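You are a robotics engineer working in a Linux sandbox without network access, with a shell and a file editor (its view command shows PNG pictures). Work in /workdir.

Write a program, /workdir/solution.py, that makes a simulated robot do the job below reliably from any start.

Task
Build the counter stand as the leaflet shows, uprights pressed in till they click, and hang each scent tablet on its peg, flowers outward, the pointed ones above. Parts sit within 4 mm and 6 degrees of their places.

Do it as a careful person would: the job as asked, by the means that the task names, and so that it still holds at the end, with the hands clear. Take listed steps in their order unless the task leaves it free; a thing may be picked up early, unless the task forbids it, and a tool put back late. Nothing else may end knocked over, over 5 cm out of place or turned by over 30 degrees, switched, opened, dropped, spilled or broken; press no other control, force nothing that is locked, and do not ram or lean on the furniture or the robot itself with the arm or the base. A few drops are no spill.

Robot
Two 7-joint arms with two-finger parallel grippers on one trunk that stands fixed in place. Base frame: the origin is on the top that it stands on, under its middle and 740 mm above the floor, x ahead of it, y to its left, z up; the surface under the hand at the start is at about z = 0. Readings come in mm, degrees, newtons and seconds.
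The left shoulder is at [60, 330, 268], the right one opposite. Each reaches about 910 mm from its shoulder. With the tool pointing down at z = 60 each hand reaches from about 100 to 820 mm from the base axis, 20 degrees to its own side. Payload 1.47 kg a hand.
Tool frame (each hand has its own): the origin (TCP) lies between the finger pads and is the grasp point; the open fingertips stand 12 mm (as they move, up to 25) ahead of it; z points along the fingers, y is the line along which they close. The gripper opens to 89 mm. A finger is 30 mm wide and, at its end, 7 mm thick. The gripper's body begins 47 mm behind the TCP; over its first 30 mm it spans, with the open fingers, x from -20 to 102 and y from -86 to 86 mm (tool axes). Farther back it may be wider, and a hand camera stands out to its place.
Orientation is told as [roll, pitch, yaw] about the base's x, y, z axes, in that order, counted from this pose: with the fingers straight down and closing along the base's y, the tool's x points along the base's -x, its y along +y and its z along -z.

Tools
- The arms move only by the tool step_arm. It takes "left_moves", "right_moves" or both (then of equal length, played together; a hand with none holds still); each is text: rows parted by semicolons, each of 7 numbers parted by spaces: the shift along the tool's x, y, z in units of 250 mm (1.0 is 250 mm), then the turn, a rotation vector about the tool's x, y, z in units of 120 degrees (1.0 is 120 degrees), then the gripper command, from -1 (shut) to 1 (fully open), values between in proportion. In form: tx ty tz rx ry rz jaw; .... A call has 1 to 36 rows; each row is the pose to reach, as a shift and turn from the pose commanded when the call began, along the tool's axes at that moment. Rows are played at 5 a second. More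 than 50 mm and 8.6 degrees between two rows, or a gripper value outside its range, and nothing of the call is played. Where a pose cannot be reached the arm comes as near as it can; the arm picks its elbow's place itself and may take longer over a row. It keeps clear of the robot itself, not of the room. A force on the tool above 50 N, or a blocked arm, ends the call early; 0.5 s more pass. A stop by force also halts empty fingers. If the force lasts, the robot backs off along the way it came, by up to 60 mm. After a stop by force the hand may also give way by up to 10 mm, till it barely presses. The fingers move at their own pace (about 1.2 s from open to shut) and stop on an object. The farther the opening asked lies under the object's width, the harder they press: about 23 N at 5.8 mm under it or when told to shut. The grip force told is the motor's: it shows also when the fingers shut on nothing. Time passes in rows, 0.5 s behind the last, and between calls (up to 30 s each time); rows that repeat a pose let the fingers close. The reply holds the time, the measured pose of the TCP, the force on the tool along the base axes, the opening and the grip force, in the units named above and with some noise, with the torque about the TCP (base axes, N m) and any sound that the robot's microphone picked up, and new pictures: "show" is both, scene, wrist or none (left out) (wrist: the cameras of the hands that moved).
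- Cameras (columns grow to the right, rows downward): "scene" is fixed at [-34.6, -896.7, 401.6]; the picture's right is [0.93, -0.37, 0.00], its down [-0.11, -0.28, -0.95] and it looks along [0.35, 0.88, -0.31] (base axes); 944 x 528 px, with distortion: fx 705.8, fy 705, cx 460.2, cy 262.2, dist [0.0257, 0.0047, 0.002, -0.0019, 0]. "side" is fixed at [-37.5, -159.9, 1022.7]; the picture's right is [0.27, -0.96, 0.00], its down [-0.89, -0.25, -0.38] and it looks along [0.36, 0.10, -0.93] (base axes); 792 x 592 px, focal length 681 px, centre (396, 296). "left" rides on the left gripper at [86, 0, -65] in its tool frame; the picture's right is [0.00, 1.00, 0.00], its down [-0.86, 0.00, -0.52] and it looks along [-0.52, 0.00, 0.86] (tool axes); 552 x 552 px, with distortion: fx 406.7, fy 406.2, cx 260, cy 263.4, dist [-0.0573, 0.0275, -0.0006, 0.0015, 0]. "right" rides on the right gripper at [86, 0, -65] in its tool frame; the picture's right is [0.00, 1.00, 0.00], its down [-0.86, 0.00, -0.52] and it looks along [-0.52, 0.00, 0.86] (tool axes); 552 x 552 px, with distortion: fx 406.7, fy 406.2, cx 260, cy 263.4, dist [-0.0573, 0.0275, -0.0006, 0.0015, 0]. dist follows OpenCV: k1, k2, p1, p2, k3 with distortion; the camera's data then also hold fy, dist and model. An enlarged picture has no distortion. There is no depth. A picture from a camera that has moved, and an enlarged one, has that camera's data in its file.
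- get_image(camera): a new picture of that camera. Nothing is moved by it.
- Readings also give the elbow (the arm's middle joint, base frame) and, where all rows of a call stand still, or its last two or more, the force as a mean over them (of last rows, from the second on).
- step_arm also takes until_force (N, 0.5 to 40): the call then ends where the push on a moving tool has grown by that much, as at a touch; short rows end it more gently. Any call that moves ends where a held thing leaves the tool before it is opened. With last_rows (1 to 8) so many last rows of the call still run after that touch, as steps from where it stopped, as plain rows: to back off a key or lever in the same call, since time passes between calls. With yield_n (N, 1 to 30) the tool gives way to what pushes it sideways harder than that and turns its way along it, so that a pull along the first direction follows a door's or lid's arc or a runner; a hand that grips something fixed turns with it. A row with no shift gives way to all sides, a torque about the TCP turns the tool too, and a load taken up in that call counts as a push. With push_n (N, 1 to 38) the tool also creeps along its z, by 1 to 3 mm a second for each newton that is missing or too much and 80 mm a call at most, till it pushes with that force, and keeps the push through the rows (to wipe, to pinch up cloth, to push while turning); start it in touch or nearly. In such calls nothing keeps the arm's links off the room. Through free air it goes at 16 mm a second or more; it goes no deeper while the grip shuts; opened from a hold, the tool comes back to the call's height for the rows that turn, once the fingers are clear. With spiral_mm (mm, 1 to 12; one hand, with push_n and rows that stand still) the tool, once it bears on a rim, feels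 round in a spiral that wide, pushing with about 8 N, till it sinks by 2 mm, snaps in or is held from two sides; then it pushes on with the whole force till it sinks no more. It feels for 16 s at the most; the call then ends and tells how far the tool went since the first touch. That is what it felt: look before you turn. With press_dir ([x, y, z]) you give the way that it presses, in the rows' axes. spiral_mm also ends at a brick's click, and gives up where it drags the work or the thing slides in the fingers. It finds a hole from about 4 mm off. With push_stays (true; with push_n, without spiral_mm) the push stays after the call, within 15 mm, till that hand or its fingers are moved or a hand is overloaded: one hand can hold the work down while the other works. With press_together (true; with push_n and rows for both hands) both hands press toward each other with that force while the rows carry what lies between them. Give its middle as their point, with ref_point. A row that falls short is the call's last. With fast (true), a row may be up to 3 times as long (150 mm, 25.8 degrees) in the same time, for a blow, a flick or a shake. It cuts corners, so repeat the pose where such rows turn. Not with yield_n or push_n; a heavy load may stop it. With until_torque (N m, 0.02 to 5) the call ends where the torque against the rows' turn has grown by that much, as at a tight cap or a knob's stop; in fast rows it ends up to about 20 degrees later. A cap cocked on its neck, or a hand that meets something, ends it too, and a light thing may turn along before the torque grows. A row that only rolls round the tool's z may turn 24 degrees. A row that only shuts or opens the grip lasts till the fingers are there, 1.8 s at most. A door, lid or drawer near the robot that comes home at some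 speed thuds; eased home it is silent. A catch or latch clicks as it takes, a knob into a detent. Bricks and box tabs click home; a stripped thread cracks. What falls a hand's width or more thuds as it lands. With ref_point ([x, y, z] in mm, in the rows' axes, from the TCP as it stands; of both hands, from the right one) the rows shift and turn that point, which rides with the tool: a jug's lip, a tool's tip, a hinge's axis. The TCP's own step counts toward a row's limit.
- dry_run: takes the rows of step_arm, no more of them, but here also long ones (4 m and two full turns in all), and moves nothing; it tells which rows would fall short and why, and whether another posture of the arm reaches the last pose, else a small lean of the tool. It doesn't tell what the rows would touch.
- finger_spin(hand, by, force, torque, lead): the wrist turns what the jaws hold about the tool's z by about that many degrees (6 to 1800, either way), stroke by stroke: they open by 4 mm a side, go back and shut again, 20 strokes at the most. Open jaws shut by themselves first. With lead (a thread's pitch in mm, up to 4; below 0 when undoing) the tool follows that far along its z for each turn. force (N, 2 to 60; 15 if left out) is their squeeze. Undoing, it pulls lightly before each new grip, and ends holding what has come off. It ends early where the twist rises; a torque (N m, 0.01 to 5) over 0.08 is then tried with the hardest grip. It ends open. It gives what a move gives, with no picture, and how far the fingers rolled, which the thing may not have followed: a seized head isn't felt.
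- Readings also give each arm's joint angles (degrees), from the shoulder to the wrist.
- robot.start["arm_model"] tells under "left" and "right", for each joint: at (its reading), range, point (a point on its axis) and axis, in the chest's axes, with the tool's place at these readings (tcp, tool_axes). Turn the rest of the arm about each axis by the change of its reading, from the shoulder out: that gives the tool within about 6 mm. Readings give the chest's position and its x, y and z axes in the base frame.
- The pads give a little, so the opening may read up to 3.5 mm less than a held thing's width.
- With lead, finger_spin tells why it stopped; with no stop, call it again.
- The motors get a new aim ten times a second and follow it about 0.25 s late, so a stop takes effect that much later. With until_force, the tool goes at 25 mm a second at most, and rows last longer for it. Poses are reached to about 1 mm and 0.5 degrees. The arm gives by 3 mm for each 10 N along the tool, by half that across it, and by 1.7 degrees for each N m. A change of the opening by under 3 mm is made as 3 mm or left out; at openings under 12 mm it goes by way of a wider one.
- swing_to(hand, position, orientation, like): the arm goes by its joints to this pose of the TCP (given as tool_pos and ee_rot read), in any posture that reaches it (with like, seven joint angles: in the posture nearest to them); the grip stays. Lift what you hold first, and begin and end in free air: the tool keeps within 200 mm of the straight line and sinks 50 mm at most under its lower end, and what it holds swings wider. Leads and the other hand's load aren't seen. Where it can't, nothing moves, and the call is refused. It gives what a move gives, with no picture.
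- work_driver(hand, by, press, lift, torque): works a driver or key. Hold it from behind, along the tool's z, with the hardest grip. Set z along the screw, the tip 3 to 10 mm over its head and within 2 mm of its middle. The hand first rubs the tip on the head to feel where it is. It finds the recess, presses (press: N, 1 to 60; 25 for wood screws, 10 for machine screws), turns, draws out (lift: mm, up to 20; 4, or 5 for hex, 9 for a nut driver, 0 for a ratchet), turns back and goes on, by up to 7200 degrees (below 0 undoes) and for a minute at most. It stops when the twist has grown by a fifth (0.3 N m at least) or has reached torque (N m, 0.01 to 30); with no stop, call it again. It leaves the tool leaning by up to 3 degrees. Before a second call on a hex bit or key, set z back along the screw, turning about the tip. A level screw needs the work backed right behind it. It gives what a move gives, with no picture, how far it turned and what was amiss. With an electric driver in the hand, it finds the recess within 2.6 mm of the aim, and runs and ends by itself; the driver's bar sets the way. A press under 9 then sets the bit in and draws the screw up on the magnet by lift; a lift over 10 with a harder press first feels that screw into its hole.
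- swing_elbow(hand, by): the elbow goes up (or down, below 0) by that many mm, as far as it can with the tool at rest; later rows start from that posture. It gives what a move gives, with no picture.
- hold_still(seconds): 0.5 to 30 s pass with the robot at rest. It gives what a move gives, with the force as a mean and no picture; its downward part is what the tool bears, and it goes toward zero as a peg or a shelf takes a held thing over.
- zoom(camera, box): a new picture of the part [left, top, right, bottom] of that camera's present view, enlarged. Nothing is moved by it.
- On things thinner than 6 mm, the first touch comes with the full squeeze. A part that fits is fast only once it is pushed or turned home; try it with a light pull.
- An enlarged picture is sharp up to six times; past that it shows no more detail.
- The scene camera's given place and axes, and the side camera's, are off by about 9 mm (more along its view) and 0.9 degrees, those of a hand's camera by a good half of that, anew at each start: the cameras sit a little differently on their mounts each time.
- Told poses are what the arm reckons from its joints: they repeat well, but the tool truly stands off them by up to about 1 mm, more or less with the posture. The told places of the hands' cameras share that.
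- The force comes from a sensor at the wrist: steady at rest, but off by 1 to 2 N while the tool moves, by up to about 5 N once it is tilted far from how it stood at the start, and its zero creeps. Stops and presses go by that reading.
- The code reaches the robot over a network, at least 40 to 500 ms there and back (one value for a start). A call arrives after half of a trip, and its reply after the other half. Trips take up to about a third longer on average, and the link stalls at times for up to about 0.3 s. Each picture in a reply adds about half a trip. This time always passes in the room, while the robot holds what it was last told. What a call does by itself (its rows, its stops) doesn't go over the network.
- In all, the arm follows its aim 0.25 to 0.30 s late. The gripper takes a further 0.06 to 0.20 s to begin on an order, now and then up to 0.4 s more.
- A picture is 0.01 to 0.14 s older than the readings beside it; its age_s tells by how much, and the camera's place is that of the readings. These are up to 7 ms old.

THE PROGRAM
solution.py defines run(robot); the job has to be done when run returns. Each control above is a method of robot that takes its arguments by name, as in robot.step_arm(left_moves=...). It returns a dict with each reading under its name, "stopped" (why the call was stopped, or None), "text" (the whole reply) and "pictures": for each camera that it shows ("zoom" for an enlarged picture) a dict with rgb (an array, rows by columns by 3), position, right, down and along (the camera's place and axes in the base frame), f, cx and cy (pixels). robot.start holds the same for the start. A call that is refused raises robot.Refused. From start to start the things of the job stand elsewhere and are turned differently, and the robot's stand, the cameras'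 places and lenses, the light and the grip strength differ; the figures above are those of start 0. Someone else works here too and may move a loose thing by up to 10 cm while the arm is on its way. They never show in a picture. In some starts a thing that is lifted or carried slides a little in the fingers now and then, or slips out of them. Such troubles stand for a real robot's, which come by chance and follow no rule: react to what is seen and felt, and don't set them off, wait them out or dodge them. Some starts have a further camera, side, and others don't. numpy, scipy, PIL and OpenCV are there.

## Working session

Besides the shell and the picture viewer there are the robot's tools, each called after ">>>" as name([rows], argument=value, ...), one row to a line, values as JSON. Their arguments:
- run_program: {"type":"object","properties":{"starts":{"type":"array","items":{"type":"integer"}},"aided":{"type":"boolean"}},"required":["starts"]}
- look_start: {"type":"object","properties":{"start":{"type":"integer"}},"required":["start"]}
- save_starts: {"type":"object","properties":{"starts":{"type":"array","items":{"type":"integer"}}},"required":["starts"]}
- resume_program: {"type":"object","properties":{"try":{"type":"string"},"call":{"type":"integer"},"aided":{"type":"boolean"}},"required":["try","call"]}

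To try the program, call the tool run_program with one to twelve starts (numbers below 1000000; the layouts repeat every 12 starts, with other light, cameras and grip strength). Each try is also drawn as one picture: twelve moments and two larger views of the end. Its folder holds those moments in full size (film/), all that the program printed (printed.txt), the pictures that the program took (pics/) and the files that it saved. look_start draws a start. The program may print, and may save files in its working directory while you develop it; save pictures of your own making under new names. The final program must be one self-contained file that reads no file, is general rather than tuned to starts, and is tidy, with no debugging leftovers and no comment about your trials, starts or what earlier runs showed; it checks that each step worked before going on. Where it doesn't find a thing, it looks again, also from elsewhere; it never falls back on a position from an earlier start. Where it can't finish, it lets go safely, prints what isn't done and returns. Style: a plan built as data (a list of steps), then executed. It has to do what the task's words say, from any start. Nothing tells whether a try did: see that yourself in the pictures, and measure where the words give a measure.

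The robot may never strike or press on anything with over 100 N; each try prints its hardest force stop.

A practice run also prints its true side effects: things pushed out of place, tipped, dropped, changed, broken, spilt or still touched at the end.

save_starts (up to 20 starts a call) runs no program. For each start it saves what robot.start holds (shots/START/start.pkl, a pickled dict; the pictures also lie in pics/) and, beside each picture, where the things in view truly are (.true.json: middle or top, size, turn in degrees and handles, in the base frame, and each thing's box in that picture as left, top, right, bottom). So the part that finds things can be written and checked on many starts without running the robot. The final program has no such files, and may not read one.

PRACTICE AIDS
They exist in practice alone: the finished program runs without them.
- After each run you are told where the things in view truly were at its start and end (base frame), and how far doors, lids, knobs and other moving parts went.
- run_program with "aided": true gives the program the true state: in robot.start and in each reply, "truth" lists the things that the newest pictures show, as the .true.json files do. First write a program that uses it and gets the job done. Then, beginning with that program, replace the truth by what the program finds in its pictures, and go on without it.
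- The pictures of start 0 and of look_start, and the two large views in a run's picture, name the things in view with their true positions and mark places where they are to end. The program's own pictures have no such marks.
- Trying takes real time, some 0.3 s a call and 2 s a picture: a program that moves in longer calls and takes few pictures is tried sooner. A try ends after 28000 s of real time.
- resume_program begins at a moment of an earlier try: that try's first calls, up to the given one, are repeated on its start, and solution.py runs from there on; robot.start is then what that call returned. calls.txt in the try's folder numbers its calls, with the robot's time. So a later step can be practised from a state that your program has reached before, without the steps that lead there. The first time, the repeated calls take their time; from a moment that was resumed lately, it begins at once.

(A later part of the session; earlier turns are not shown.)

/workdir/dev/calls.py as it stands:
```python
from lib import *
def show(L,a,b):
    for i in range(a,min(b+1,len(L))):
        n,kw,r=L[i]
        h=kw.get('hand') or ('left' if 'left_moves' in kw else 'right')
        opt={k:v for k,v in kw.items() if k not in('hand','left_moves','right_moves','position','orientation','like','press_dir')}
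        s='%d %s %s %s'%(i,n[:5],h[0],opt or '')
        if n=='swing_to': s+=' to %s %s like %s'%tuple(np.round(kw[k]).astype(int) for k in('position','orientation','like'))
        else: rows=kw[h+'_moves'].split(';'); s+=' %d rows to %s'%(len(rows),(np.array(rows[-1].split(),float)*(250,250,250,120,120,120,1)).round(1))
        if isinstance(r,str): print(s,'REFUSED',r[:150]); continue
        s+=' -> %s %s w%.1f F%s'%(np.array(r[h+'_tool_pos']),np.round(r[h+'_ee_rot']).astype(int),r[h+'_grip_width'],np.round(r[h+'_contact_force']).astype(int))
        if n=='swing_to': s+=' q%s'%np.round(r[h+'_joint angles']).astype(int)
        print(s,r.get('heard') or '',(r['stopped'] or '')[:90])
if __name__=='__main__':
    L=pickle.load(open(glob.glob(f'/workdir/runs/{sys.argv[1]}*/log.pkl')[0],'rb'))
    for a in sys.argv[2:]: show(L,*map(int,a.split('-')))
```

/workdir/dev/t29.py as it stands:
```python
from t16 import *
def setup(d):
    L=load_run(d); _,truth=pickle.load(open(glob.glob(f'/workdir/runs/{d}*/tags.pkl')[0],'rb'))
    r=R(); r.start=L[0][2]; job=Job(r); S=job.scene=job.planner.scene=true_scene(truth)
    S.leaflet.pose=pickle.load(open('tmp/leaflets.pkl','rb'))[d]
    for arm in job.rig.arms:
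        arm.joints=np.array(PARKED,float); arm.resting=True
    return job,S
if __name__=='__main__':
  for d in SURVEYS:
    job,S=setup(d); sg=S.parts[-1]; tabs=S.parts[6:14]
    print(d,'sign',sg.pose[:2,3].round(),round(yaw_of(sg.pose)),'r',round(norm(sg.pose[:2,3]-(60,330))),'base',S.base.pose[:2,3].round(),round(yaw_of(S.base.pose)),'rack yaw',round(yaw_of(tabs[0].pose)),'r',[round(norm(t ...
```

>>> run_program(starts=[120,121,122,123,124,125,126,127], aided=true)

```text
start 120: the program ran to its end; ended at 1063 s after 490 calls; force stops 0; side effects: none; picture: runs/017_start120/film.png
truly, at the start (base frame, mm): marble stand base middle [354.0, -73.0, 12.0], turned -87.0 degrees; plain peg rail middle [145.0, -10.0, 11.0], turned -81.0 degrees; arched scent tablet middle [266.0, -389.0, 37.0], turned -99.0 degrees; arched scent tablet middle [171.0, -306.0, 37.0], turned -99.0 degrees; arched scent tablet middle [329.0, -330.0, 37.0], turned -99.0 degrees; arched scent tablet middle [212.0, -381.0, 37.0], turned -99.0 degrees; slotted peg rail middle [527.0, 98.0, 11.0], turned -78.0 degrees; pointed scent tablet middle [160.0, -373.0, 37.0], turned -99.0 degrees; pointed scent tablet middle [318.0, -398.0, 37.0], turned -99.0 degrees; pointed scent tablet middle [223.0, -314.0, 37.0], turned -99.0 degrees; pointed scent tablet middle [276.0, -322.0, 37.0], turned -99.0 degrees; header sign middle [214.0, 229.0, 31.0], turned -112.0 degrees; short upright middle [341.0, 262.0, 65.0], turned -93.0 degrees; short upright middle [338.0, 206.0, 65.0], turned -93.0 degrees; tall upright middle [391.0, 259.0, 107.0], turned -93.0 degrees; tall upright middle [388.0, 203.0, 107.0], turned -93.0 degrees
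truly, at the end (base frame, mm): marble stand base middle [354.0, -73.0, 12.0], turned -87.0 degrees; plain peg rail middle [329.0, -74.0, 113.0], turned -87.0 degrees; arched scent tablet middle [320.0, 19.0, 89.0], turned -87.0 degrees; arched scent tablet middle [324.0, -43.0, 89.0], turned -87.0 degrees; arched scent tablet middle [326.0, -105.0, 89.0], turned -87.0 degrees; arched scent tablet middle [329.0, -167.0, 89.0], turned -87.0 degrees; slotted peg rail middle [383.0, -71.0, 197.0], turned -87.0 degrees; pointed scent tablet middle [374.0, 22.0, 173.0], turned -87.0 degrees; pointed scent tablet middle [378.0, -40.0, 173.0], turned -87.0 degrees; pointed scent tablet middle [381.0, -102.0, 173.0], turned -88.0 degrees; pointed scent tablet middle [384.0, -164.0, 173.0], turned -88.0 degrees; header sign middle [395.0, -70.0, 224.0], turned -87.0 degrees; short upright middle [336.0, 64.0, 65.0], turned -30.0 degrees; short upright middle [349.0, -211.0, 65.0], turned -90.0 degrees; tall upright middle [403.0, -209.0, 107.0], turned -77.0 degrees; tall upright middle [390.0, 67.0, 107.0], turned -54.0 degrees
[23]    swing off [-29.2  -1.   35.2  71.2  -9.9  92.1  27.7] [ 36.5   0.4 -36.1  -0.4  -0.6   0.5   0.4]
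[428] mount the yellow pointed tablet: no clear way was found for the arm
[490] The stand is built and the tablets are hung.
[490] robot time 1062.9 cpu 166

start 121: the program ran to its end; ended at 670 s after 239 calls; force stops 0; side effects: none; picture: runs/017_start121/film.png
truly, at the start (base frame, mm): marble stand base middle [271.0, 79.0, 12.0], turned -113.0 degrees; plain peg rail middle [93.0, 68.0, 11.0], turned -85.0 degrees; arched scent tablet middle [397.0, -239.0, 37.0], turned -75.0 degrees; arched scent tablet middle [276.0, -202.0, 37.0], turned -75.0 degrees; arched scent tablet middle [430.0, -160.0, 37.0], turned -75.0 degrees; arched scent tablet middle [345.0, -254.0, 37.0], turned -75.0 degrees; slotted peg rail middle [462.0, 143.0, 11.0], turned -89.0 degrees; pointed scent tablet middle [293.0, -267.0, 37.0], turned -75.0 degrees; pointed scent tablet middle [448.0, -226.0, 37.0], turned -75.0 degrees; pointed scent tablet middle [327.0, -188.0, 37.0], turned -75.0 degrees; pointed scent tablet middle [379.0, -174.0, 37.0], turned -75.0 degrees; header sign middle [194.0, 337.0, 31.0], turned -58.0 degrees; short upright middle [326.0, 393.0, 65.0], turned -104.0 degrees; short upright middle [313.0, 339.0, 65.0], turned -104.0 degrees; tall upright middle [375.0, 381.0, 107.0], turned -104.0 degrees; tall upright middle [361.0, 327.0, 107.0], turned -104.0 degrees
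truly, at the end (base frame, mm): marble stand base middle [271.0, 79.0, 12.0], turned -114.0 degrees; plain peg rail middle [78.0, 13.0, 11.0], turned -86.0 degrees; arched scent tablet middle [397.0, -239.0, 37.0], turned -75.0 degrees; arched scent tablet middle [276.0, -202.0, 37.0], turned -75.0 degrees; arched scent tablet middle [430.0, -160.0, 37.0], turned -75.0 degrees; arched scent tablet middle [345.0, -254.0, 37.0], turned -75.0 degrees; slotted peg rail middle [462.0, 143.0, 11.0], turned -89.0 degrees; pointed scent tablet middle [293.0, -267.0, 37.0], turned -75.0 degrees; pointed scent tablet middle [448.0, -226.0, 37.0], turned -75.0 degrees; pointed scent tablet middle [327.0, -188.0, 37.0], turned -75.0 degrees; pointed scent tablet middle [379.0, -174.0, 37.0], turned -75.0 degrees; header sign middle [194.0, 337.0, 31.0], turned -58.0 degrees; short upright middle [205.0, -42.0, 65.0], turned -103.0 degrees; short upright middle [315.0, 211.0, 65.0], turned -141.0 degrees; tall upright middle [254.0, -64.0, 107.0], turned 146.0 degrees; tall upright middle [365.0, 189.0, 107.0], turned -120.0 degrees
[3]    swing off [-57.5   1.7  29.9  92.8  -0.7  87.  -25. ] [ 20.1  -0.2 -20.5  -0.    0.4  -0.   -0.4]
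[144] mount the plain rail: the hand met something on its way
[148] mount the plain rail: it stands otherwise than was planned for
[148] mount the plain rail: no grasp was found that leads to its place
[153]    swing off [142.  -81.3 -14.8 110.8  -8.5  85.9 -86.6] [-25.6   8.4  -6.6  -0.3  21.7   1.2 -20.7]
[157] mount the plain rail: no grasp was found that leads to its place
[163] mount the plain rail: no grasp was found that leads to its place
[170]    swing off [150.9 -76.4 -26.6  95.6 -17.3 122.3  13.6] [-27.2  15.5 -10.2   1.5  14.9  -5.1 -25.6]
[172] mount the plain rail: no grasp was found that leads to its place
[180] mount the plain rail: no grasp was found that leads to its place
[188] mount the plain rail: no grasp was found that leads to its place
[202] mount the plain rail: no grasp was found that leads to its place
[212] mount the plain rail: no grasp was found that leads to its place
[215]    swing off [  -2.4  -52.8  -14.    88.4  -14.5  118.  -102. ] [-23.4   4.4  -0.    0.7  11.8  -2.8 -15.7]
[225] mount the plain rail: no grasp was found that leads to its place
[235] mount the plain rail: no grasp was found that leads to its place
[237]    swing off [-56.4   1.8  32.5  77.    6.4 109.  -23.3] [ 34.8  -0.2 -35.8   0.    0.9   0.1  -0.6]
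[239] Not done: mount the plain rail. Not in place: plain rail, slotted rail, pink arched tablet, yellow arched tablet, blue arched tablet, green arched tablet, purple pointed tablet, green pointed tablet, pink pointed tablet, yellow po
[239] robot time 670.3 cpu 211

start 122: the program ran to its end; ended at 1197 s after 473 calls; force stops 0; side effects: none; picture: runs/017_start122/film.png
truly, at the start (base frame, mm): marble stand base middle [360.0, -24.0, 12.0], turned -86.0 degrees; plain peg rail middle [157.0, 8.0, 11.0], turned -112.0 degrees; arched scent tablet middle [373.0, -340.0, 37.0], turned -80.0 degrees; arched scent tablet middle [256.0, -291.0, 37.0], turned -80.0 degrees; arched scent tablet middle [414.0, -264.0, 37.0], turned -80.0 degrees; arched scent tablet middle [320.0, -349.0, 37.0], turned -80.0 degrees; slotted peg rail middle [540.0, 192.0, 11.0], turned 80.0 degrees; pointed scent tablet middle [267.0, -358.0, 37.0], turned -80.0 degrees; pointed scent tablet middle [425.0, -331.0, 37.0], turned -80.0 degrees; pointed scent tablet middle [308.0, -282.0, 37.0], turned -80.0 degrees; pointed scent tablet middle [361.0, -273.0, 37.0], turned -80.0 degrees; header sign middle [194.0, 248.0, 31.0], turned -103.0 degrees; short upright middle [395.0, 242.0, 65.0], turned -97.0 degrees; short upright middle [388.0, 186.0, 65.0], turned -97.0 degrees; tall upright middle [445.0, 236.0, 107.0], turned -97.0 degrees; tall upright middle [438.0, 180.0, 107.0], turned -97.0 degrees
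truly, at the end (base frame, mm): marble stand base middle [360.0, -24.0, 12.0], turned -86.0 degrees; plain peg rail middle [335.0, -25.0, 113.0], turned -86.0 degrees; arched scent tablet middle [324.0, 67.0, 89.0], turned -86.0 degrees; arched scent tablet middle [327.0, 5.0, 89.0], turned -86.0 degrees; arched scent tablet middle [331.0, -57.0, 89.0], turned -86.0 degrees; arched scent tablet middle [337.0, -119.0, 89.0], turned -86.0 degrees; slotted peg rail middle [389.0, -22.0, 197.0], turned -86.0 degrees; pointed scent tablet middle [378.0, 71.0, 173.0], turned -86.0 degrees; pointed scent tablet middle [383.0, 9.0, 173.0], turned -86.0 degrees; pointed scent tablet middle [387.0, -53.0, 173.0], turned -86.0 degrees; pointed scent tablet middle [391.0, -115.0, 173.0], turned -86.0 degrees; header sign middle [401.0, -20.0, 224.0], turned -86.0 degrees; short upright middle [357.0, -162.0, 65.0], turned -136.0 degrees; short upright middle [338.0, 113.0, 65.0], turned 54.0 degrees; tall upright middle [392.0, 117.0, 107.0], turned -117.0 degrees; tall upright middle [411.0, -159.0, 107.0], turned -156.0 degrees
[84]    swing off [ 54.3  27.4   0.   63.6  -0.   89.  -19.7] [-14.7 -15.3   3.9  20.3  -0.1  -4.2 -13.8]
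[84] mount the right tall upright: a swing was stopped: stopped (left hand): the held thing left the tool; the commanded pose is now the measured one
[85] the right tall upright has slipped from the fingers
[184] mount the slotted rail: the hand was stopped on its way
[185] the slotted rail has slipped from the fingers
[304]    swing off [  5.8   0.4  19.6 107.6 -12.4  69.4 -55.6] [ 30.6   0.1 -30.8  -0.2   0.2   0.2  -0.2]
[353]    swing off [-111.8    2.9   49.2   98.8    2.1   83.1   75.4] [ 17.7  -0.5 -18.4  -0.1   0.9   0.   -0.9]
[473] The stand is built and the tablets are hung.
[473] robot time 1196.5 cpu 180

start 123: the program ran to its end; ended at 818 s after 379 calls; force stops 0; side effects: none; picture: runs/017_start123/film.png
truly, at the start (base frame, mm): marble stand base middle [414.0, -17.0, 12.0], turned -96.0 degrees; plain peg rail middle [222.0, -10.0, 11.0], turned -120.0 degrees; arched scent tablet middle [345.0, -352.0, 37.0], turned -105.0 degrees; arched scent tablet middle [260.0, -258.0, 37.0], turned -105.0 degrees; arched scent tablet middle [414.0, -300.0, 37.0], turned -105.0 degrees; arched scent tablet middle [293.0, -338.0, 37.0], turned -105.0 degrees; slotted peg rail middle [559.0, 169.0, 11.0], turned 102.0 degrees; pointed scent tablet middle [242.0, -324.0, 37.0], turned -105.0 degrees; pointed scent tablet middle [396.0, -366.0, 37.0], turned -105.0 degrees; pointed scent tablet middle [311.0, -272.0, 37.0], turned -105.0 degrees; pointed scent tablet middle [363.0, -286.0, 37.0], turned -105.0 degrees; header sign middle [276.0, 276.0, 31.0], turned -87.0 degrees; short upright middle [378.0, 277.0, 65.0], turned -100.0 degrees; short upright middle [369.0, 222.0, 65.0], turned -100.0 degrees; tall upright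 middle [428.0, 269.0, 107.0], turned -100.0 degrees; tall upright middle [418.0, 214.0, 107.0], turned -100.0 degrees
truly, at the end (base frame, mm): marble stand base middle [414.0, -17.0, 12.0], turned -96.0 degrees; plain peg rail middle [389.0, -14.0, 113.0], turned -96.0 degrees; arched scent tablet middle [393.0, 78.0, 89.0], turned -96.0 degrees; arched scent tablet middle [388.0, 17.0, 89.0], turned -95.0 degrees; arched scent tablet middle [380.0, -45.0, 89.0], turned -96.0 degrees; arched scent tablet middle [374.0, -106.0, 89.0], turned -96.0 degrees; slotted peg rail middle [443.0, -20.0, 197.0], turned -96.0 degrees; pointed scent tablet middle [450.0, 73.0, 174.0], turned -96.0 degrees; pointed scent tablet middle [442.0, 11.0, 174.0], turned -96.0 degrees; pointed scent tablet middle [435.0, -50.0, 174.0], turned -96.0 degrees; pointed scent tablet middle [429.0, -112.0, 174.0], turned -96.0 degrees; header sign middle [455.0, -21.0, 224.0], turned -96.0 degrees; short upright middle [388.0, -153.0, 65.0], turned -89.0 degrees; short upright middle [416.0, 122.0, 65.0], turned -9.0 degrees; tall upright middle [470.0, 116.0, 107.0], turned -111.0 degrees; tall upright middle [442.0, -158.0, 107.0], turned -87.0 degrees
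[50]    swing off [-73.   -2.2  29.2  98.4   1.5  84.3  30.9] [-16.8  -0.7  16.2   0.2   0.8  -0.2  -0.9]
[376]    swing off [ 11.6   1.4  19.2  98.1 -14.9  80.2 -47.1] [ 33.1   0.  -33.8  -0.1   1.1  -0.2  -0.7]
[379] The stand is built and the tablets are hung.
[379] robot time 817.8 cpu 154

start 124: the program ran to its end; ended at 973 s after 425 calls; force stops 0; side effects: none; picture: runs/017_start124/film.png
truly, at the start (base frame, mm): marble stand base middle [387.0, -31.0, 12.0], turned -100.0 degrees; plain peg rail middle [255.0, -26.0, 11.0], turned -90.0 degrees; arched scent tablet middle [358.0, -334.0, 37.0], turned -93.0 degrees; arched scent tablet middle [255.0, -261.0, 37.0], turned -93.0 degrees; arched scent tablet middle [415.0, -269.0, 37.0], turned -93.0 degrees; arched scent tablet middle [305.0, -332.0, 37.0], turned -93.0 degrees; slotted peg rail middle [617.0, 161.0, 11.0], turned 72.0 degrees; pointed scent tablet middle [252.0, -329.0, 37.0], turned -93.0 degrees; pointed scent tablet middle [411.0, -337.0, 37.0], turned -93.0 degrees; pointed scent tablet middle [308.0, -264.0, 37.0], turned -93.0 degrees; pointed scent tablet middle [362.0, -266.0, 37.0], turned -93.0 degrees; header sign middle [212.0, 268.0, 31.0], turned -113.0 degrees; short upright middle [419.0, 300.0, 65.0], turned -70.0 degrees; short upright middle [439.0, 247.0, 65.0], turned -70.0 degrees; tall upright middle [466.0, 317.0, 107.0], turned -70.0 degrees; tall upright middle [486.0, 264.0, 107.0], turned -70.0 degrees
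truly, at the end (base frame, mm): marble stand base middle [387.0, -31.0, 12.0], turned -100.0 degrees; plain peg rail middle [362.0, -26.0, 113.0], turned -100.0 degrees; arched scent tablet middle [374.0, 66.0, 89.0], turned -100.0 degrees; arched scent tablet middle [364.0, 5.0, 89.0], turned -100.0 degrees; arched scent tablet middle [352.0, -56.0, 89.0], turned -100.0 degrees; arched scent tablet middle [342.0, -117.0, 89.0], turned -100.0 degrees; slotted peg rail middle [415.0, -36.0, 197.0], turned -100.0 degrees; pointed scent tablet middle [428.0, 56.0, 173.0], turned -100.0 degrees; pointed scent tablet middle [418.0, -5.0, 174.0], turned -100.0 degrees; pointed scent tablet middle [406.0, -66.0, 173.0], turned -100.0 degrees; pointed scent tablet middle [395.0, -127.0, 173.0], turned -100.0 degrees; header sign middle [427.0, -39.0, 224.0], turned -100.0 degrees; short upright middle [350.0, -165.0, 65.0], turned -69.0 degrees; short upright middle [399.0, 107.0, 65.0], turned -90.0 degrees; tall upright middle [403.0, -174.0, 107.0], turned -122.0 degrees; tall upright middle [453.0, 97.0, 107.0], turned -73.0 degrees
[145]    swing off [ 48.1  -0.6   0.6 106.5   0.   74.1 -51.7] [  8.2  -6.5   2.5  27.5   0.8 -21.1  20.8]
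[145] mount the plain rail: a swing was stopped: stopped (left hand): the held thing left the tool; the commanded pose is now the measured one
[146] the plain rail has slipped from the fingers
[162] mount the plain rail: the hand met something on its way
[163] the plain rail has slipped from the fingers
[419]    swing off [ 72.8  -1.6   0.1 100.7 -19.8  84.8 -77.7] [-15.5   0.   15.3  -0.2   0.5  -0.   -0.4]
[424]    swing off [-103.5    1.9   48.7   94.8   -4.5   83.    38. ] [ 15.4  -0.7 -15.6   0.4   0.6  -0.2  -0.4]
[425] The stand is built and the tablets are hung.
[425] robot time 972.4 cpu 163

start 125: the program ran to its end; ended at 1693 s after 679 calls; force stops 0; side effects: none; picture: runs/017_start125/film.png
truly, at the start (base frame, mm): marble stand base middle [367.0, -5.0, 12.0], turned -84.0 degrees; plain peg rail middle [193.0, 68.0, 11.0], turned 77.0 degrees; arched scent tablet middle [286.0, -342.0, 37.0], turned -85.0 degrees; arched scent tablet middle [174.0, -283.0, 37.0], turned -85.0 degrees; arched scent tablet middle [334.0, -270.0, 37.0], turned -85.0 degrees; arched scent tablet middle [232.0, -347.0, 37.0], turned -85.0 degrees; slotted peg rail middle [482.0, -20.0, 11.0], turned -90.0 degrees; pointed scent tablet middle [180.0, -351.0, 37.0], turned -85.0 degrees; pointed scent tablet middle [339.0, -338.0, 37.0], turned -85.0 degrees; pointed scent tablet middle [227.0, -279.0, 37.0], turned -85.0 degrees; pointed scent tablet middle [281.0, -274.0, 37.0], turned -85.0 degrees; header sign middle [290.0, 265.0, 31.0], turned -86.0 degrees; short upright middle [374.0, 276.0, 65.0], turned -82.0 degrees; short upright middle [382.0, 220.0, 65.0], turned -82.0 degrees; tall upright middle [424.0, 282.0, 107.0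], turned -82.0 degrees; tall upright middle [431.0, 227.0, 107.0], turned -82.0 degrees
truly, at the end (base frame, mm): marble stand base middle [367.0, -5.0, 12.0], turned -84.0 degrees; plain peg rail middle [342.0, -8.0, 113.0], turned -84.0 degrees; arched scent tablet middle [326.0, 83.0, 89.0], turned -84.0 degrees; arched scent tablet middle [333.0, 22.0, 89.0], turned -84.0 degrees; arched scent tablet middle [340.0, -40.0, 89.0], turned -84.0 degrees; arched scent tablet middle [346.0, -101.0, 89.0], turned -84.0 degrees; slotted peg rail middle [396.0, -3.0, 197.0], turned -84.0 degrees; pointed scent tablet middle [382.0, 89.0, 173.0], turned -84.0 degrees; pointed scent tablet middle [388.0, 28.0, 174.0], turned -84.0 degrees; pointed scent tablet middle [396.0, -34.0, 174.0], turned -84.0 degrees; pointed scent tablet middle [399.0, -96.0, 173.0], turned -84.0 degrees; header sign middle [409.0, -6.0, 229.0], turned -84.0 degrees; short upright middle [341.0, 131.0, 65.0], turned -130.0 degrees; short upright middle [370.0, -144.0, 65.0], turned -116.0 degrees; tall upright middle [394.0, 136.0, 107.0], turned -109.0 degrees; tall upright middle [424.0, -138.0, 107.0], turned -118.0 degrees
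[23]    swing off [  0.8   1.1  23.4  97.   -3.2  83.6 -34. ] [ 31.3  -0.1 -31.6   0.1   0.5  -0.1  -0.3]
[434] mount the yellow pointed tablet: the hand was stopped on its way
[435] the yellow pointed tablet has slipped from the fingers
[455] mount the yellow pointed tablet: no clear way was found for the arm
[456] mount the yellow pointed tablet: no clear way was found for the arm
[457] mount the yellow pointed tablet: no clear way was found for the arm
[478] mount the yellow pointed tablet: the hand was stopped on its way
[479] the yellow pointed tablet has slipped from the fingers
[491] mount the yellow pointed tablet: no clear way was found for the arm
[492] mount the yellow pointed tablet: no clear way was found for the arm
[493] mount the yellow pointed tablet: no clear way was found for the arm
[498]    swing off [ 19.3  -0.1  -1.6 100.5  35.7  73.2  96.1] [-16.3   0.1  16.2  -0.    0.    0.1   0.1]
[502] mount the yellow pointed tablet: it stands otherwise than was planned for
[525] mount the yellow pointed tablet: it isn't where it was
[543]    swing off [ 13.8   2.7  -1.8  75.4  24.6  95.8 105.9] [ 15.8   0.2 -16.6  -0.2   0.9   0.4  -0.7]
[551] mount the yellow pointed tablet: it isn't where it was
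[563] mount the yellow pointed tablet: it isn't where it was
[579] check the upper row: no clear way was found for the arm
[580] check the upper row: no clear way was found for the arm
[581] check the upper row: no clear way was found for the arm
[582] check the upper row: no clear way was found for the arm
[636] mount the header sign: the sign didn't go into the slot
[646] mount the header sign: the sign didn't go into the slot
[648] mount the header sign: the stand may have been moved
[656]    swing off [ 43.4   2.2   0.   86.1  -0.2  92.  139.6] [ 17.8  -0.  -18.2   0.3   0.6  -0.3  -0.5]
[657] mount the header sign: it sits otherwise than was planned for
[679] The stand is built and the tablets are hung.
[679] robot time 1692.6 cpu 311

start 126: the program ran to its end; ended at 1025 s after 477 calls; force stops 0; side effects: none; picture: runs/017_start126/film.png
truly, at the start (base frame, mm): marble stand base middle [324.0, -136.0, 12.0], turned -83.0 degrees; plain peg rail middle [155.0, 3.0, 11.0], turned 74.0 degrees; arched scent tablet middle [281.0, -450.0, 37.0], turned -97.0 degrees; arched scent tablet middle [182.0, -370.0, 37.0], turned -97.0 degrees; arched scent tablet middle [341.0, -388.0, 37.0], turned -97.0 degrees; arched scent tablet middle [227.0, -443.0, 37.0], turned -97.0 degrees; slotted peg rail middle [477.0, -115.0, 11.0], turned -92.0 degrees; pointed scent tablet middle [175.0, -437.0, 37.0], turned -97.0 degrees; pointed scent tablet middle [334.0, -456.0, 37.0], turned -97.0 degrees; pointed scent tablet middle [235.0, -376.0, 37.0], turned -97.0 degrees; pointed scent tablet middle [289.0, -382.0, 37.0], turned -97.0 degrees; header sign middle [285.0, 128.0, 31.0], turned -79.0 degrees; short upright middle [411.0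, 171.0, 65.0], turned -81.0 degrees; short upright middle [420.0, 116.0, 65.0], turned -81.0 degrees; tall upright middle [460.0, 179.0, 107.0], turned -81.0 degrees; tall upright middle [469.0, 124.0, 107.0], turned -81.0 degrees
truly, at the end (base frame, mm): marble stand base middle [323.0, -136.0, 12.0], turned -83.0 degrees; plain peg rail middle [298.0, -139.0, 113.0], turned -83.0 degrees; arched scent tablet middle [282.0, -47.0, 89.0], turned -83.0 degrees; arched scent tablet middle [289.0, -109.0, 89.0], turned -83.0 degrees; arched scent tablet middle [297.0, -170.0, 89.0], turned -83.0 degrees; arched scent tablet middle [304.0, -232.0, 89.0], turned -83.0 degrees; slotted peg rail middle [352.0, -132.0, 197.0], turned -83.0 degrees; pointed scent tablet middle [336.0, -41.0, 173.0], turned -83.0 degrees; pointed scent tablet middle [344.0, -102.0, 173.0], turned -83.0 degrees; pointed scent tablet middle [352.0, -164.0, 173.0], turned -83.0 degrees; pointed scent tablet middle [360.0, -225.0, 173.0], turned -83.0 degrees; header sign middle [365.0, -131.0, 224.0], turned -83.0 degrees; short upright middle [294.0, 0.0, 65.0], turned -55.0 degrees; short upright middle [329.0, -274.0, 65.0], turned -115.0 degrees; tall upright middle [382.0, -267.0, 107.0], turned 167.0 degrees; tall upright middle [348.0, 6.0, 107.0], turned -133.0 degrees
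[293]    swing off [-105.6    1.9   49.4   99.3   -1.1   83.7   60. ] [ 15.7  -0.3 -16.   -0.2   0.4   0.2  -0.5]
[477] The stand is built and the tablets are hung.
[477] robot time 1025.0 cpu 165

start 127: the program ran to its end; ended at 903 s after 391 calls; force stops 0; side effects: none; picture: runs/017_start127/film.png
truly, at the start (base frame, mm): marble stand base middle [371.0, -18.0, 12.0], turned -86.0 degrees; plain peg rail middle [208.0, -36.0, 11.0], turned -87.0 degrees; arched scent tablet middle [444.0, -351.0, 37.0], turned -53.0 degrees; arched scent tablet middle [317.0, -361.0, 37.0], turned -53.0 degrees; arched scent tablet middle [446.0, -265.0, 37.0], turned -53.0 degrees; arched scent tablet middle [401.0, -383.0, 37.0], turned -53.0 degrees; slotted peg rail middle [493.0, -46.0, 11.0], turned -90.0 degrees; pointed scent tablet middle [358.0, -415.0, 37.0], turned -53.0 degrees; pointed scent tablet middle [486.0, -319.0, 37.0], turned -53.0 degrees; pointed scent tablet middle [360.0, -329.0, 37.0], turned -53.0 degrees; pointed scent tablet middle [403.0, -297.0, 37.0], turned -53.0 degrees; header sign middle [269.0, 267.0, 31.0], turned -96.0 degrees; short upright middle [436.0, 279.0, 65.0], turned -108.0 degrees; short upright middle [419.0, 226.0, 65.0], turned -108.0 degrees; tall upright middle [484.0, 264.0, 107.0], turned -108.0 degrees; tall upright middle [466.0, 211.0, 107.0], turned -108.0 degrees
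truly, at the end (base frame, mm): marble stand base middle [371.0, -18.0, 12.0], turned -86.0 degrees; plain peg rail middle [346.0, -19.0, 113.0], turned -86.0 degrees; arched scent tablet middle [336.0, 73.0, 89.0], turned -86.0 degrees; arched scent tablet middle [340.0, 11.0, 89.0], turned -86.0 degrees; arched scent tablet middle [345.0, -50.0, 89.0], turned -87.0 degrees; arched scent tablet middle [348.0, -112.0, 89.0], turned -87.0 degrees; slotted peg rail middle [401.0, -16.0, 197.0], turned -86.0 degrees; pointed scent tablet middle [391.0, 77.0, 173.0], turned -87.0 degrees; pointed scent tablet middle [395.0, 15.0, 173.0], turned -86.0 degrees; pointed scent tablet middle [397.0, -47.0, 173.0], turned -87.0 degrees; pointed scent tablet middle [402.0, -109.0, 173.0], turned -86.0 degrees; header sign middle [413.0, -15.0, 224.0], turned -86.0 degrees; short upright middle [368.0, -156.0, 65.0], turned -159.0 degrees; short upright middle [350.0, 119.0, 65.0], turned 38.0 degrees; tall upright middle [404.0, 123.0, 107.0], turned -147.0 degrees; tall upright middle [422.0, -153.0, 107.0], turned -110.0 degrees
[4]    swing off [-98.4   1.6  38.6  88.8  -7.4  89.4  34.8] [ 17.1  -0.2 -17.6  -0.1   0.7   0.   -0.5]
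[391] The stand is built and the tablets are hung.
[391] robot time 903.1 cpu 149
```

```bash
cd /workdir; export OMP_NUM_THREADS=1; pgrep -f mc.py; wc -l tmp/mc_b.txt; (for s in 121 125; do python3 dev/replay.py 017_start$s; done > tmp/o1.txt 2>&1 &) ; python3 dev/calls.py 017_start121 138-149 | cut -c1-230; python3 dev/calls.py 017_start125 624-672 | cut -c1-200
```

```text
140 tmp/mc_b.txt
138 step_ l {'show': 'wrist'} 1 rows to [ 0.   0.   0.   0.   0.   0.  -0.3] -> [205.1 -41.9 265.9] [   0    0 -180] w30.4 F[0 0 0]  
139 step_ l  2 rows to [ 0.   0.   0.   0.   0.   0.  -0.1] -> [205.1 -41.9 265.9] [   0    0 -180] w39.5 F[0 0 0]  
140 swing l  to [105  80 178] [  0 -15 -85] like [ 121  -75  -41  170  -47   70 -149] -> [104.7  80.1 177.5] [  0 -15 -85] w39.5 F[0 0 0] q[ 119  -74  -39  170  -45   68 -151]  
141 step_ l {'show': 'wrist'} 1 rows to [ 0.   0.   0.   0.   0.   0.  -0.1] -> [104.9  80.1 177.6] [  0 -15 -85] w39.5 F[0 0 0]  
142 step_ l  5 rows to [ 29.    0.4 106.4  -0.1  -0.   -0.   -0.1] -> [105.3  80.9  67.5] [  0 -15 -85] w39.5 F[0 0 0]  
143 step_ l {'show': 'wrist'} 1 rows to [ 0.   0.   0.   0.   0.   0.  -0.1] -> [105.3  80.8  67.8] [  0 -15 -85] w39.5 F[0 0 0]  
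144 step_ l {'until_force': 8.0} 9 rows to [ 1.6 -0.1 37.  -0.  -0.   0.  -0.1] -> [105.9  77.3  49.4] [  0 -15 -85] w39.5 F[0 0 0]  stopped in row 7 (left hand): the force on the tool changed by as much as was asked; the c
145 step_ l  10 rows to [ -30.5   -0.6 -124.7   -0.    -0.    -0.2   -0.1] -> [103.7  80.5 177.8] [  0 -15 -85] w39.5 F[0 0 0]  
146 step_ l  2 rows to [ 0.   0.   0.   0.   0.   0.  -0.1] -> [103.7  80.4 177.6] [  0 -15 -85] w39.5 F[0 0 0]  
147 swing l  to [105  82 177] [  0 -15 -85] like [ 120  -76  -41  170  -47   70 -150] -> [104.8  82.1 176.6] [  0 -15 -85] w39.5 F[0 1 0] q[ 118  -74  -39  171  -45   68 -151]  
148 step_ l {'show': 'wrist'} 1 rows to [ 0.   0.   0.   0.   0.   0.  -0.1] -> [104.9  82.2 176.6] [  0 -15 -85] w39.5 F[0 0 0]  
149 step_ l  2 rows to [0. 0. 0. 0. 0. 0. 1.] -> [104.9  82.2 176.5] [  0 -15 -85] w88.9 F[0 0 0]  
624 step_ l {'show': 'wrist'} 1 rows to [ 0.   0.   0.   0.   0.   0.  -0.3] -> [288.7 263.3  90.6] [ 0  0 94] w30.4 F[0 0 0]  
625 step_ l {'until_force': 8.0} 9 rows to [-0.3 -0.2 39.  -0.2  0.  -0.  -0.3] -> [288.9 263.1  51.3] [ 0  0 94] w30.4 F[0 1 0]  
626 step_ l  2 rows to [ 0.  0.  0.  0.  0.  0. -1.] -> [288.8 263.2  51.2] [ 0  0 94] w6.0 F[0 1 0]  
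627 step_ l {'until_force': 25} 7 rows to [  0.   -0.2 -35.    0.    0.    0.   -1. ] -> [289.2 263.1  87. ] [ 0  0 94] w6.0 F[0 1 0]  
628 step_ l  5 rows to [   0.    -0.7 -110.     0.     0.     0.    -1. ] -> [289.  263.  196.5] [ 0  0 94] w6.0 F[ 0  1 -1]  
629 swing l  to [408  -1 400] [ 0  0 96] like [ 44   2   0  86   0  92 -40] -> [408.   -1.4 399.4] [ 0  0 96] w6.0 F[0 1 0] q[ 39   2   5  86   0  91 -40]  
630 step_ l {'show': 'wrist'} 1 rows to [ 0.  0.  0.  0.  0.  0. -1.] -> [408.   -1.  399.6] [ 0  0 96] w6.0 F[0 0 0]  
631 step_ l  5 rows to [  4.5   1.1 109.8  -0.    0.5   0.2  -1. ] -> [406.9  -5.9 290.2] [ 0  0 96] w6.0 F[0 0 0]  
632 step_ l {'until_force': 8.0} 7 rows to [-0.3  0.1 31.   0.   0.   0.  -1. ] -> [407.5  -6.  258.9] [ 0  0 96] w6.0 F[0 0 0]  
633 step_ l {'show': 'wrist'} 1 rows to [ 0.  0.  0.  0.  0.  0. -1.] -> [407.5  -5.9 259.3] [ 0  0 96] w6.0 F[0 0 0]  
634 step_ l {'until_force': 8.0} 1 rows to [ 0.1 -0.3  0.9  0.2  0.2 -0.3 -1. ] -> [407.2  -5.8 259. ] [ 0  1 96] w6.0 F[0 1 0]  
635 step_ l {'until_force': 6, 'yield_n': 2} 12 rows to [-0.2  0.  17.   0.   0.   0.  -1. ] -> [408.7  -6.  255. ] [-1  1 96] w6.0 F[0 1 0]  stopped in row 7 (left hand): the force on the tool change
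636 step_ l {'push_n': 8, 'spiral_mm': 3} 3 rows to [ 0.  0.  0.  0.  0.  0. -1.] -> [408.5  -6.5 251.3] [-1  3 96] w6.0 F[ 2 -1  6]  
637 step_ l  6 rows to [ 0.  0.  0.  0.  0.  0. -1.] -> [408.4  -6.3 251.3] [-1  3 96] w6.0 F[2 0 7]  
638 step_ l  13 rows to [   2.9   -2.  -148.7   -0.7   -3.1   -0.6   -1. ] -> [406.6  -0.9 394.9] [ 0  0 96] w6.0 F[0 1 0]  
639 swing l  to [408  -5 400] [ 0  1 96] like [ 44   2   0  86   0  91 -40] -> [408.7  -4.8 399.1] [ 0  0 96] w6.0 F[0 1 0] q[ 37   3   7  86   0  91 -40]  
640 step_ l {'show': 'wrist'} 1 rows to [ 0.  0.  0.  0.  0.  0. -1.] -> [408.7  -4.7 399.3] [ 0  0 96] w6.0 F[0 1 0]  
641 step_ l  5 rows to [  0.1   1.5 109.6  -0.    0.2   0.1  -1. ] -> [407.1  -6.  290.5] [ 0  1 96] w6.0 F[0 1 0]  
642 step_ l {'until_force': 8.0} 7 rows to [-0.3  0.1 31.   0.   0.   0.  -1. ] -> [406.8  -6.4 258.7] [ 0  1 96] w6.0 F[0 1 0]  
643 step_ l {'show': 'wrist'} 1 rows to [ 0.  0.  0.  0.  0.  0. -1.] -> [406.9  -6.5 259.1] [ 0  1 96] w6.0 F[0 1 0]  
644 step_ l {'until_force': 8.0} 1 rows to [-0.  -0.8  0.7 -0.1 -0.4  0.1 -1. ] -> [408.4  -6.3 258. ] [ 0  0 96] w6.0 F[0 1 0]  
645 step_ l {'until_force': 6, 'yield_n': 2} 12 rows to [-0.1  0.  17.   0.   0.   0.  -1. ] -> [408.8  -5.9 253.8] [ 0  1 96] w6.0 F[0 1 1]  stopped in row 8 (left hand): the force on the tool change
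646 step_ l {'push_n': 8, 'spiral_mm': 3} 3 rows to [ 0.  0.  0.  0.  0.  0. -1.] -> [410.6  -5.8 250.7] [ 0  3 96] w6.0 F[-5  2 10]  
647 step_ l  6 rows to [ 0.  0.  0.  0.  0.  0. -1.] -> [410.7  -5.8 250.7] [ 0  3 96] w6.0 F[-5  2 10]  
648 step_ l  13 rows to [   5.4    1.3 -148.8   -0.3   -2.     0.3   -1. ] -> [410.   -3.5 393.5] [ 0  0 96] w6.0 F[0 1 0]  
649 step_ l  6 rows to [ 0.  0.  0.  0.  0.  0. -1.] -> [410.   -3.4 393.4] [ 0  0 96] w6.0 F[0 1 0]  
650 swing l  to [319  94 279] [  0  -7 -65] like [ 16 -32  20 138  15  68 144] -> [318.8  94.2 278.4] [  0  -7 -65] w6.0 F[0 1 0] q[ 16 -32  20 138  16  68 144]  
651 step_ l {'show': 'wrist'} 1 rows to [ 0.  0.  0.  0.  0.  0. -1.] -> [318.9  94.  278.6] [  0  -7 -65] w6.0 F[0 1 0]  
652 swing l  to [214  64 247] [  0 -20 -25] like [  69  -47    0  157  -17   57 -128] -> [213.7  64.1 246.5] [  0 -20 -24] w6.0 F[0 1 0] q[  69  -47    0  157  -17   57 -128]  
653 step_ l {'show': 'wrist'} 1 rows to [ 0.  0.  0.  0.  0.  0. -1.] -> [213.7  64.  246.5] [  0 -20 -24] w6.0 F[0 1 0]  
654 swing l  to [ 339 -113  279] [ 0 -7 75] like [100  18 -47  91   8  81 -53] -> [ 339.  -112.6  278.5] [ 0 -7 75] w6.0 F[0 1 0] q[ 96  17 -42  91   6  80 -52]  
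655 step_ l {'show': 'wrist'} 1 rows to [ 0.  0.  0.  0.  0.  0. -1.] -> [ 338.1 -112.9  278.5] [ 0 -7 75] w6.0 F[0 1 0]  
656 swing l  to [408   2 399] [  0   0 -84] like [ 43   2   0  86   0  92 140] -> [408.    1.5 398.1] [  0   0 -84] w6.0 F[0 1 0] q[ 61   2 -18  86   0  92 139]  
657 step_ l {'show': 'wrist'} 1 rows to [ 0.  0.  0.  0.  0.  0. -1.] -> [408.    1.6 398.9] [  0   0 -84] w6.0 F[0 1 0]  
658 step_ l  6 rows to [ 0.  0.  0.  0.  0.  0. -1.] -> [408.    1.6 398.9] [  0   0 -84] w6.0 F[0 1 0]  
659 step_ l  1 rows to [ 0.  0.  0.  0.  0.  0. -1.] -> [408.    1.6 398.9] [  0   0 -84] w6.0 F[0 1 0]  
660 swing l  to [409  -5 406] [ 0 -1 96] like [ 44   4   0  82  -1  94 -39] -> [409.1  -5.4 406.3] [ 0 -1 96] w6.0 F[0 1 0] q[ 53   4  -9  82   0  94 -40]  
661 step_ l {'show': 'wrist'} 1 rows to [ 0.  0.  0.  0.  0.  0. -1.] -> [409.1  -5.4 406.3] [ 0 -1 96] w6.0 F[0 1 0]  
662 step_ l  5 rows to [  3.3   1.4 109.6  -0.1  -0.2   0.2  -1. ] -> [407.5  -6.6 297.5] [ 0 -1 96] w6.0 F[0 1 0]  
663 step_ l {'until_force': 8.0} 7 rows to [ 0.8  0.1 31.   0.   0.   0.  -1. ] -> [407.7  -6.5 265.7] [ 0 -1 96] w6.0 F[0 1 0]  
664 step_ l {'show': 'wrist'} 1 rows to [ 0.  0.  0.  0.  0.  0. -1.] -> [407.8  -6.5 265.7] [ 0 -1 96] w6.0 F[0 1 0]  
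665 step_ l {'until_force': 8.0} 1 rows to [ 1.6 -0.3  0.3 -0.  -0.2 -0.  -1. ] -> [407.9  -7.8 265.7] [ 0 -1 96] w6.0 F[0 1 0]  
666 step_ l {'until_force': 6, 'yield_n': 2} 12 rows to [ 0.5  0.  17.   0.   0.   0.  -1. ] -> [408.9  -7.4 258.4] [ 0 -1 96] w6.0 F[0 1 1]  stopped in row 10 (left hand): the force on the tool chang
667 step_ l {'push_n': 8, 'spiral_mm': 3} 3 rows to [ 0.  0.  0.  0.  0.  0. -1.] -> [408.1  -6.6 255.2] [-1  1 96] w6.0 F[ 2 -2  8]  
668 step_ l  2 rows to [ 0.   0.   0.   0.   0.   0.  -0.4] -> [408.2  -6.3 255.2] [-1  1 96] w26.0 F[0 1 0]  
669 step_ l  11 rows to [  -2.5   -0.2 -142.3    0.     0.    -0.    -0.4] -> [405.7   0.2 391.2] [ 0  1 96] w26.0 F[0 1 0]  
670 step_ l {'show': 'wrist'} 1 rows to [ 0.   0.   0.   0.   0.   0.  -0.4] -> [405.7   0.2 391.4] [ 0  1 96] w26.0 F[0 1 0]  
671 step_ l  2 rows to [0. 0. 0. 0. 0. 0. 1.] -> [405.7   0.2 391.3] [ 0  1 96] w88.3 F[0 1 0]  
672 swing l  to [224  69 347] [  0 -20 -11] like [  70  -44    0  138  -18   76 -117] -> [223.6  69.7 346.8] [  0 -20 -11] w88.3 F[0 1 1] q[  70  -44    0  138  -18   76 -117]  
```

View /workdir/runs/017_start125/film.png

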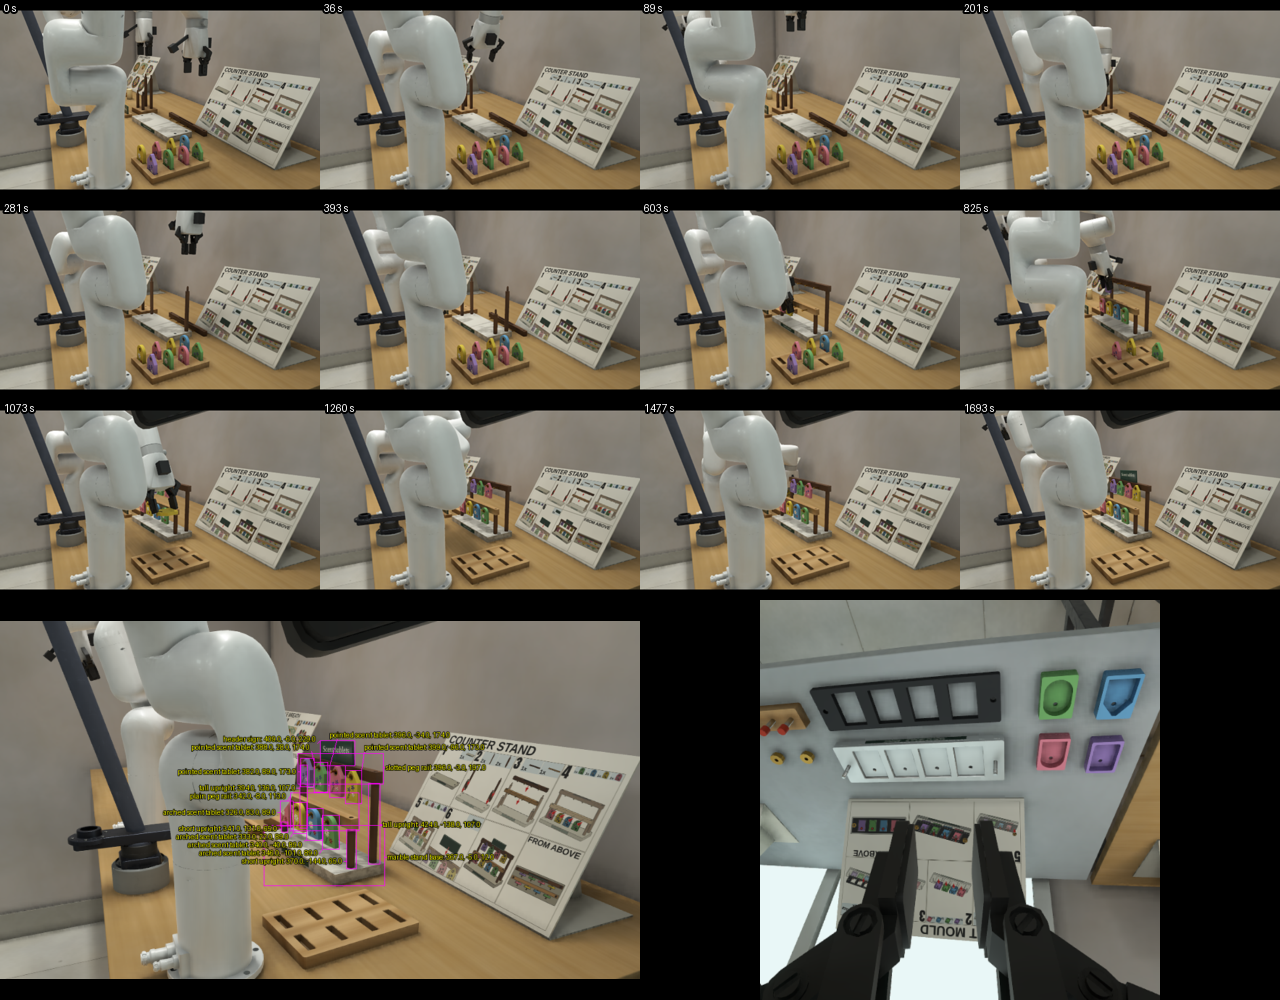

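```bash
cd /workdir; export OMP_NUM_THREADS=1; sleep 200; cat tmp/o1.txt; cut -d' ' -f1 tmp/mc_b.txt | uniq -c;  for k in u0 r0 t0 t2 t1; do echo $k ok $(grep -c "^$k.* ok " tmp/mc_b.txt) of $(grep -c "^$k" tmp/mc_b.txt); done; grep -v " ok " tmp/mc_b.txt | grep -v "^t0.* 29\.\]" | cut -c1-100
```

```text
017_start121 65 looks, last call 239
     30 u0
     20 r0
     60 t0
     15 t2
     15 t1
u0 ok 24 of 30
r0 ok 8 of 20
t0 ok 21 of 60
t2 ok 5 of 15
t1 ok 8 of 15
u0 3 start21 left tall upright [418. 166.   8.] gap 13 NONE 0s
u0 4 start20 right short upright [368. -48.  32.] gap 2 NONE 0s
u0 6 start17 left short upright [235. 219.   8.] gap 5 NONE 0s
u0 15 start23 left short upright [286. 161.   8.] gap 1 NONE 0s
u0 24 start16 right tall upright [474. -17.   8.] gap 12 NONE 0s
u0 27 start15 left short upright [434.  74.  32.] gap 1 NONE 0s
r0 0 start22 slotted rail [372.  75.  33.] gap 3 NONE 0s
r0 1 start17 slotted rail [453.  14.   9.] gap 5 NONE 0s
r0 2 start22 plain rail [175.  68.   9.] gap 29 NONE 0s
r0 5 start20 slotted rail [409.  91.  33.] gap 3 NONE 0s
r0 7 start23 slotted rail [399.  44.  33.] gap 3 NONE 0s
r0 8 start20 plain rail [284. 109.   9.] gap 5 NONE 0s
r0 9 start17 slotted rail [387.  18.  33.] gap 3 NONE 0s
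r0 10 start21 slotted rail [478. 135.   9.] gap 2 NONE 0s
r0 13 start22 slotted rail [413. 111.  33.] gap 3 NONE 0s
r0 14 start12 slotted rail [400. -33.  33.] gap 3 NONE 0s
r0 15 start23 slotted rail [348.  41.  33.] gap 3 NONE 0s
r0 19 start19 plain rail [370. -51.  33.] gap 1 NONE 0s
t0 108 start15 pink pointed tablet [ 490. -191.    5.] gap 1 NONE 0s
t0 113 start14 pink arched tablet [258. 107.   5.] gap 4 NONE 5s
t0 114 start12 green pointed tablet [ 259. -198.    5.] gap 18 NONE 6s
t0 126 start14 pink arched tablet [294. 158.   5.] gap 5 NONE 0s
t2 1 start17 purple pointed tablet [388.   2.  45.] gap 3 NONE 0s
t2 2 start22 blue arched tablet [351. -23.  45.] gap 3 NONE 0s
t2 3 start21 pink arched tablet [349. -85.  45.] gap 3 NONE 0s
t2 5 start20 pink pointed tablet [357.  19.  45.] gap 0 NONE 0s
t2 7 start23 green pointed tablet [365.  42.  45.] gap 3 NONE 0s
t2 8 start20 blue arched tablet [261.  25.  21.] gap 10 NONE 3s
t2 10 start21 yellow pointed tablet [ 385. -152.   45.] gap 3 NONE 0s
t2 12 start19 blue arched tablet [386. -26.  45.] gap 3 NONE 0s
t2 13 start22 pink pointed tablet [413.  16.  45.] gap 3 NONE 0s
t2 14 start12 pink pointed tablet [ 193. -198.   21.] gap 40 NONE 3s
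t1 1 start17 purple pointed tablet [388.   2.  55.] gap 3 NONE 0s
t1 2 start22 blue arched tablet [351. -23.  55.] gap 3 NONE 0s
t1 3 start21 pink arched tablet [349. -85.  55.] gap 3 NONE 0s
t1 5 start20 pink pointed tablet [357.  19.  55.] gap 3 NONE 0s
t1 7 start23 green pointed tablet [365.  42.  55.] gap 3 NONE 0s
t1 12 start19 blue arched tablet [386. -26.  55.] gap 3 NONE 0s
t1 13 start22 pink pointed tablet [413.  16.  55.] gap 3 NONE 0s
```

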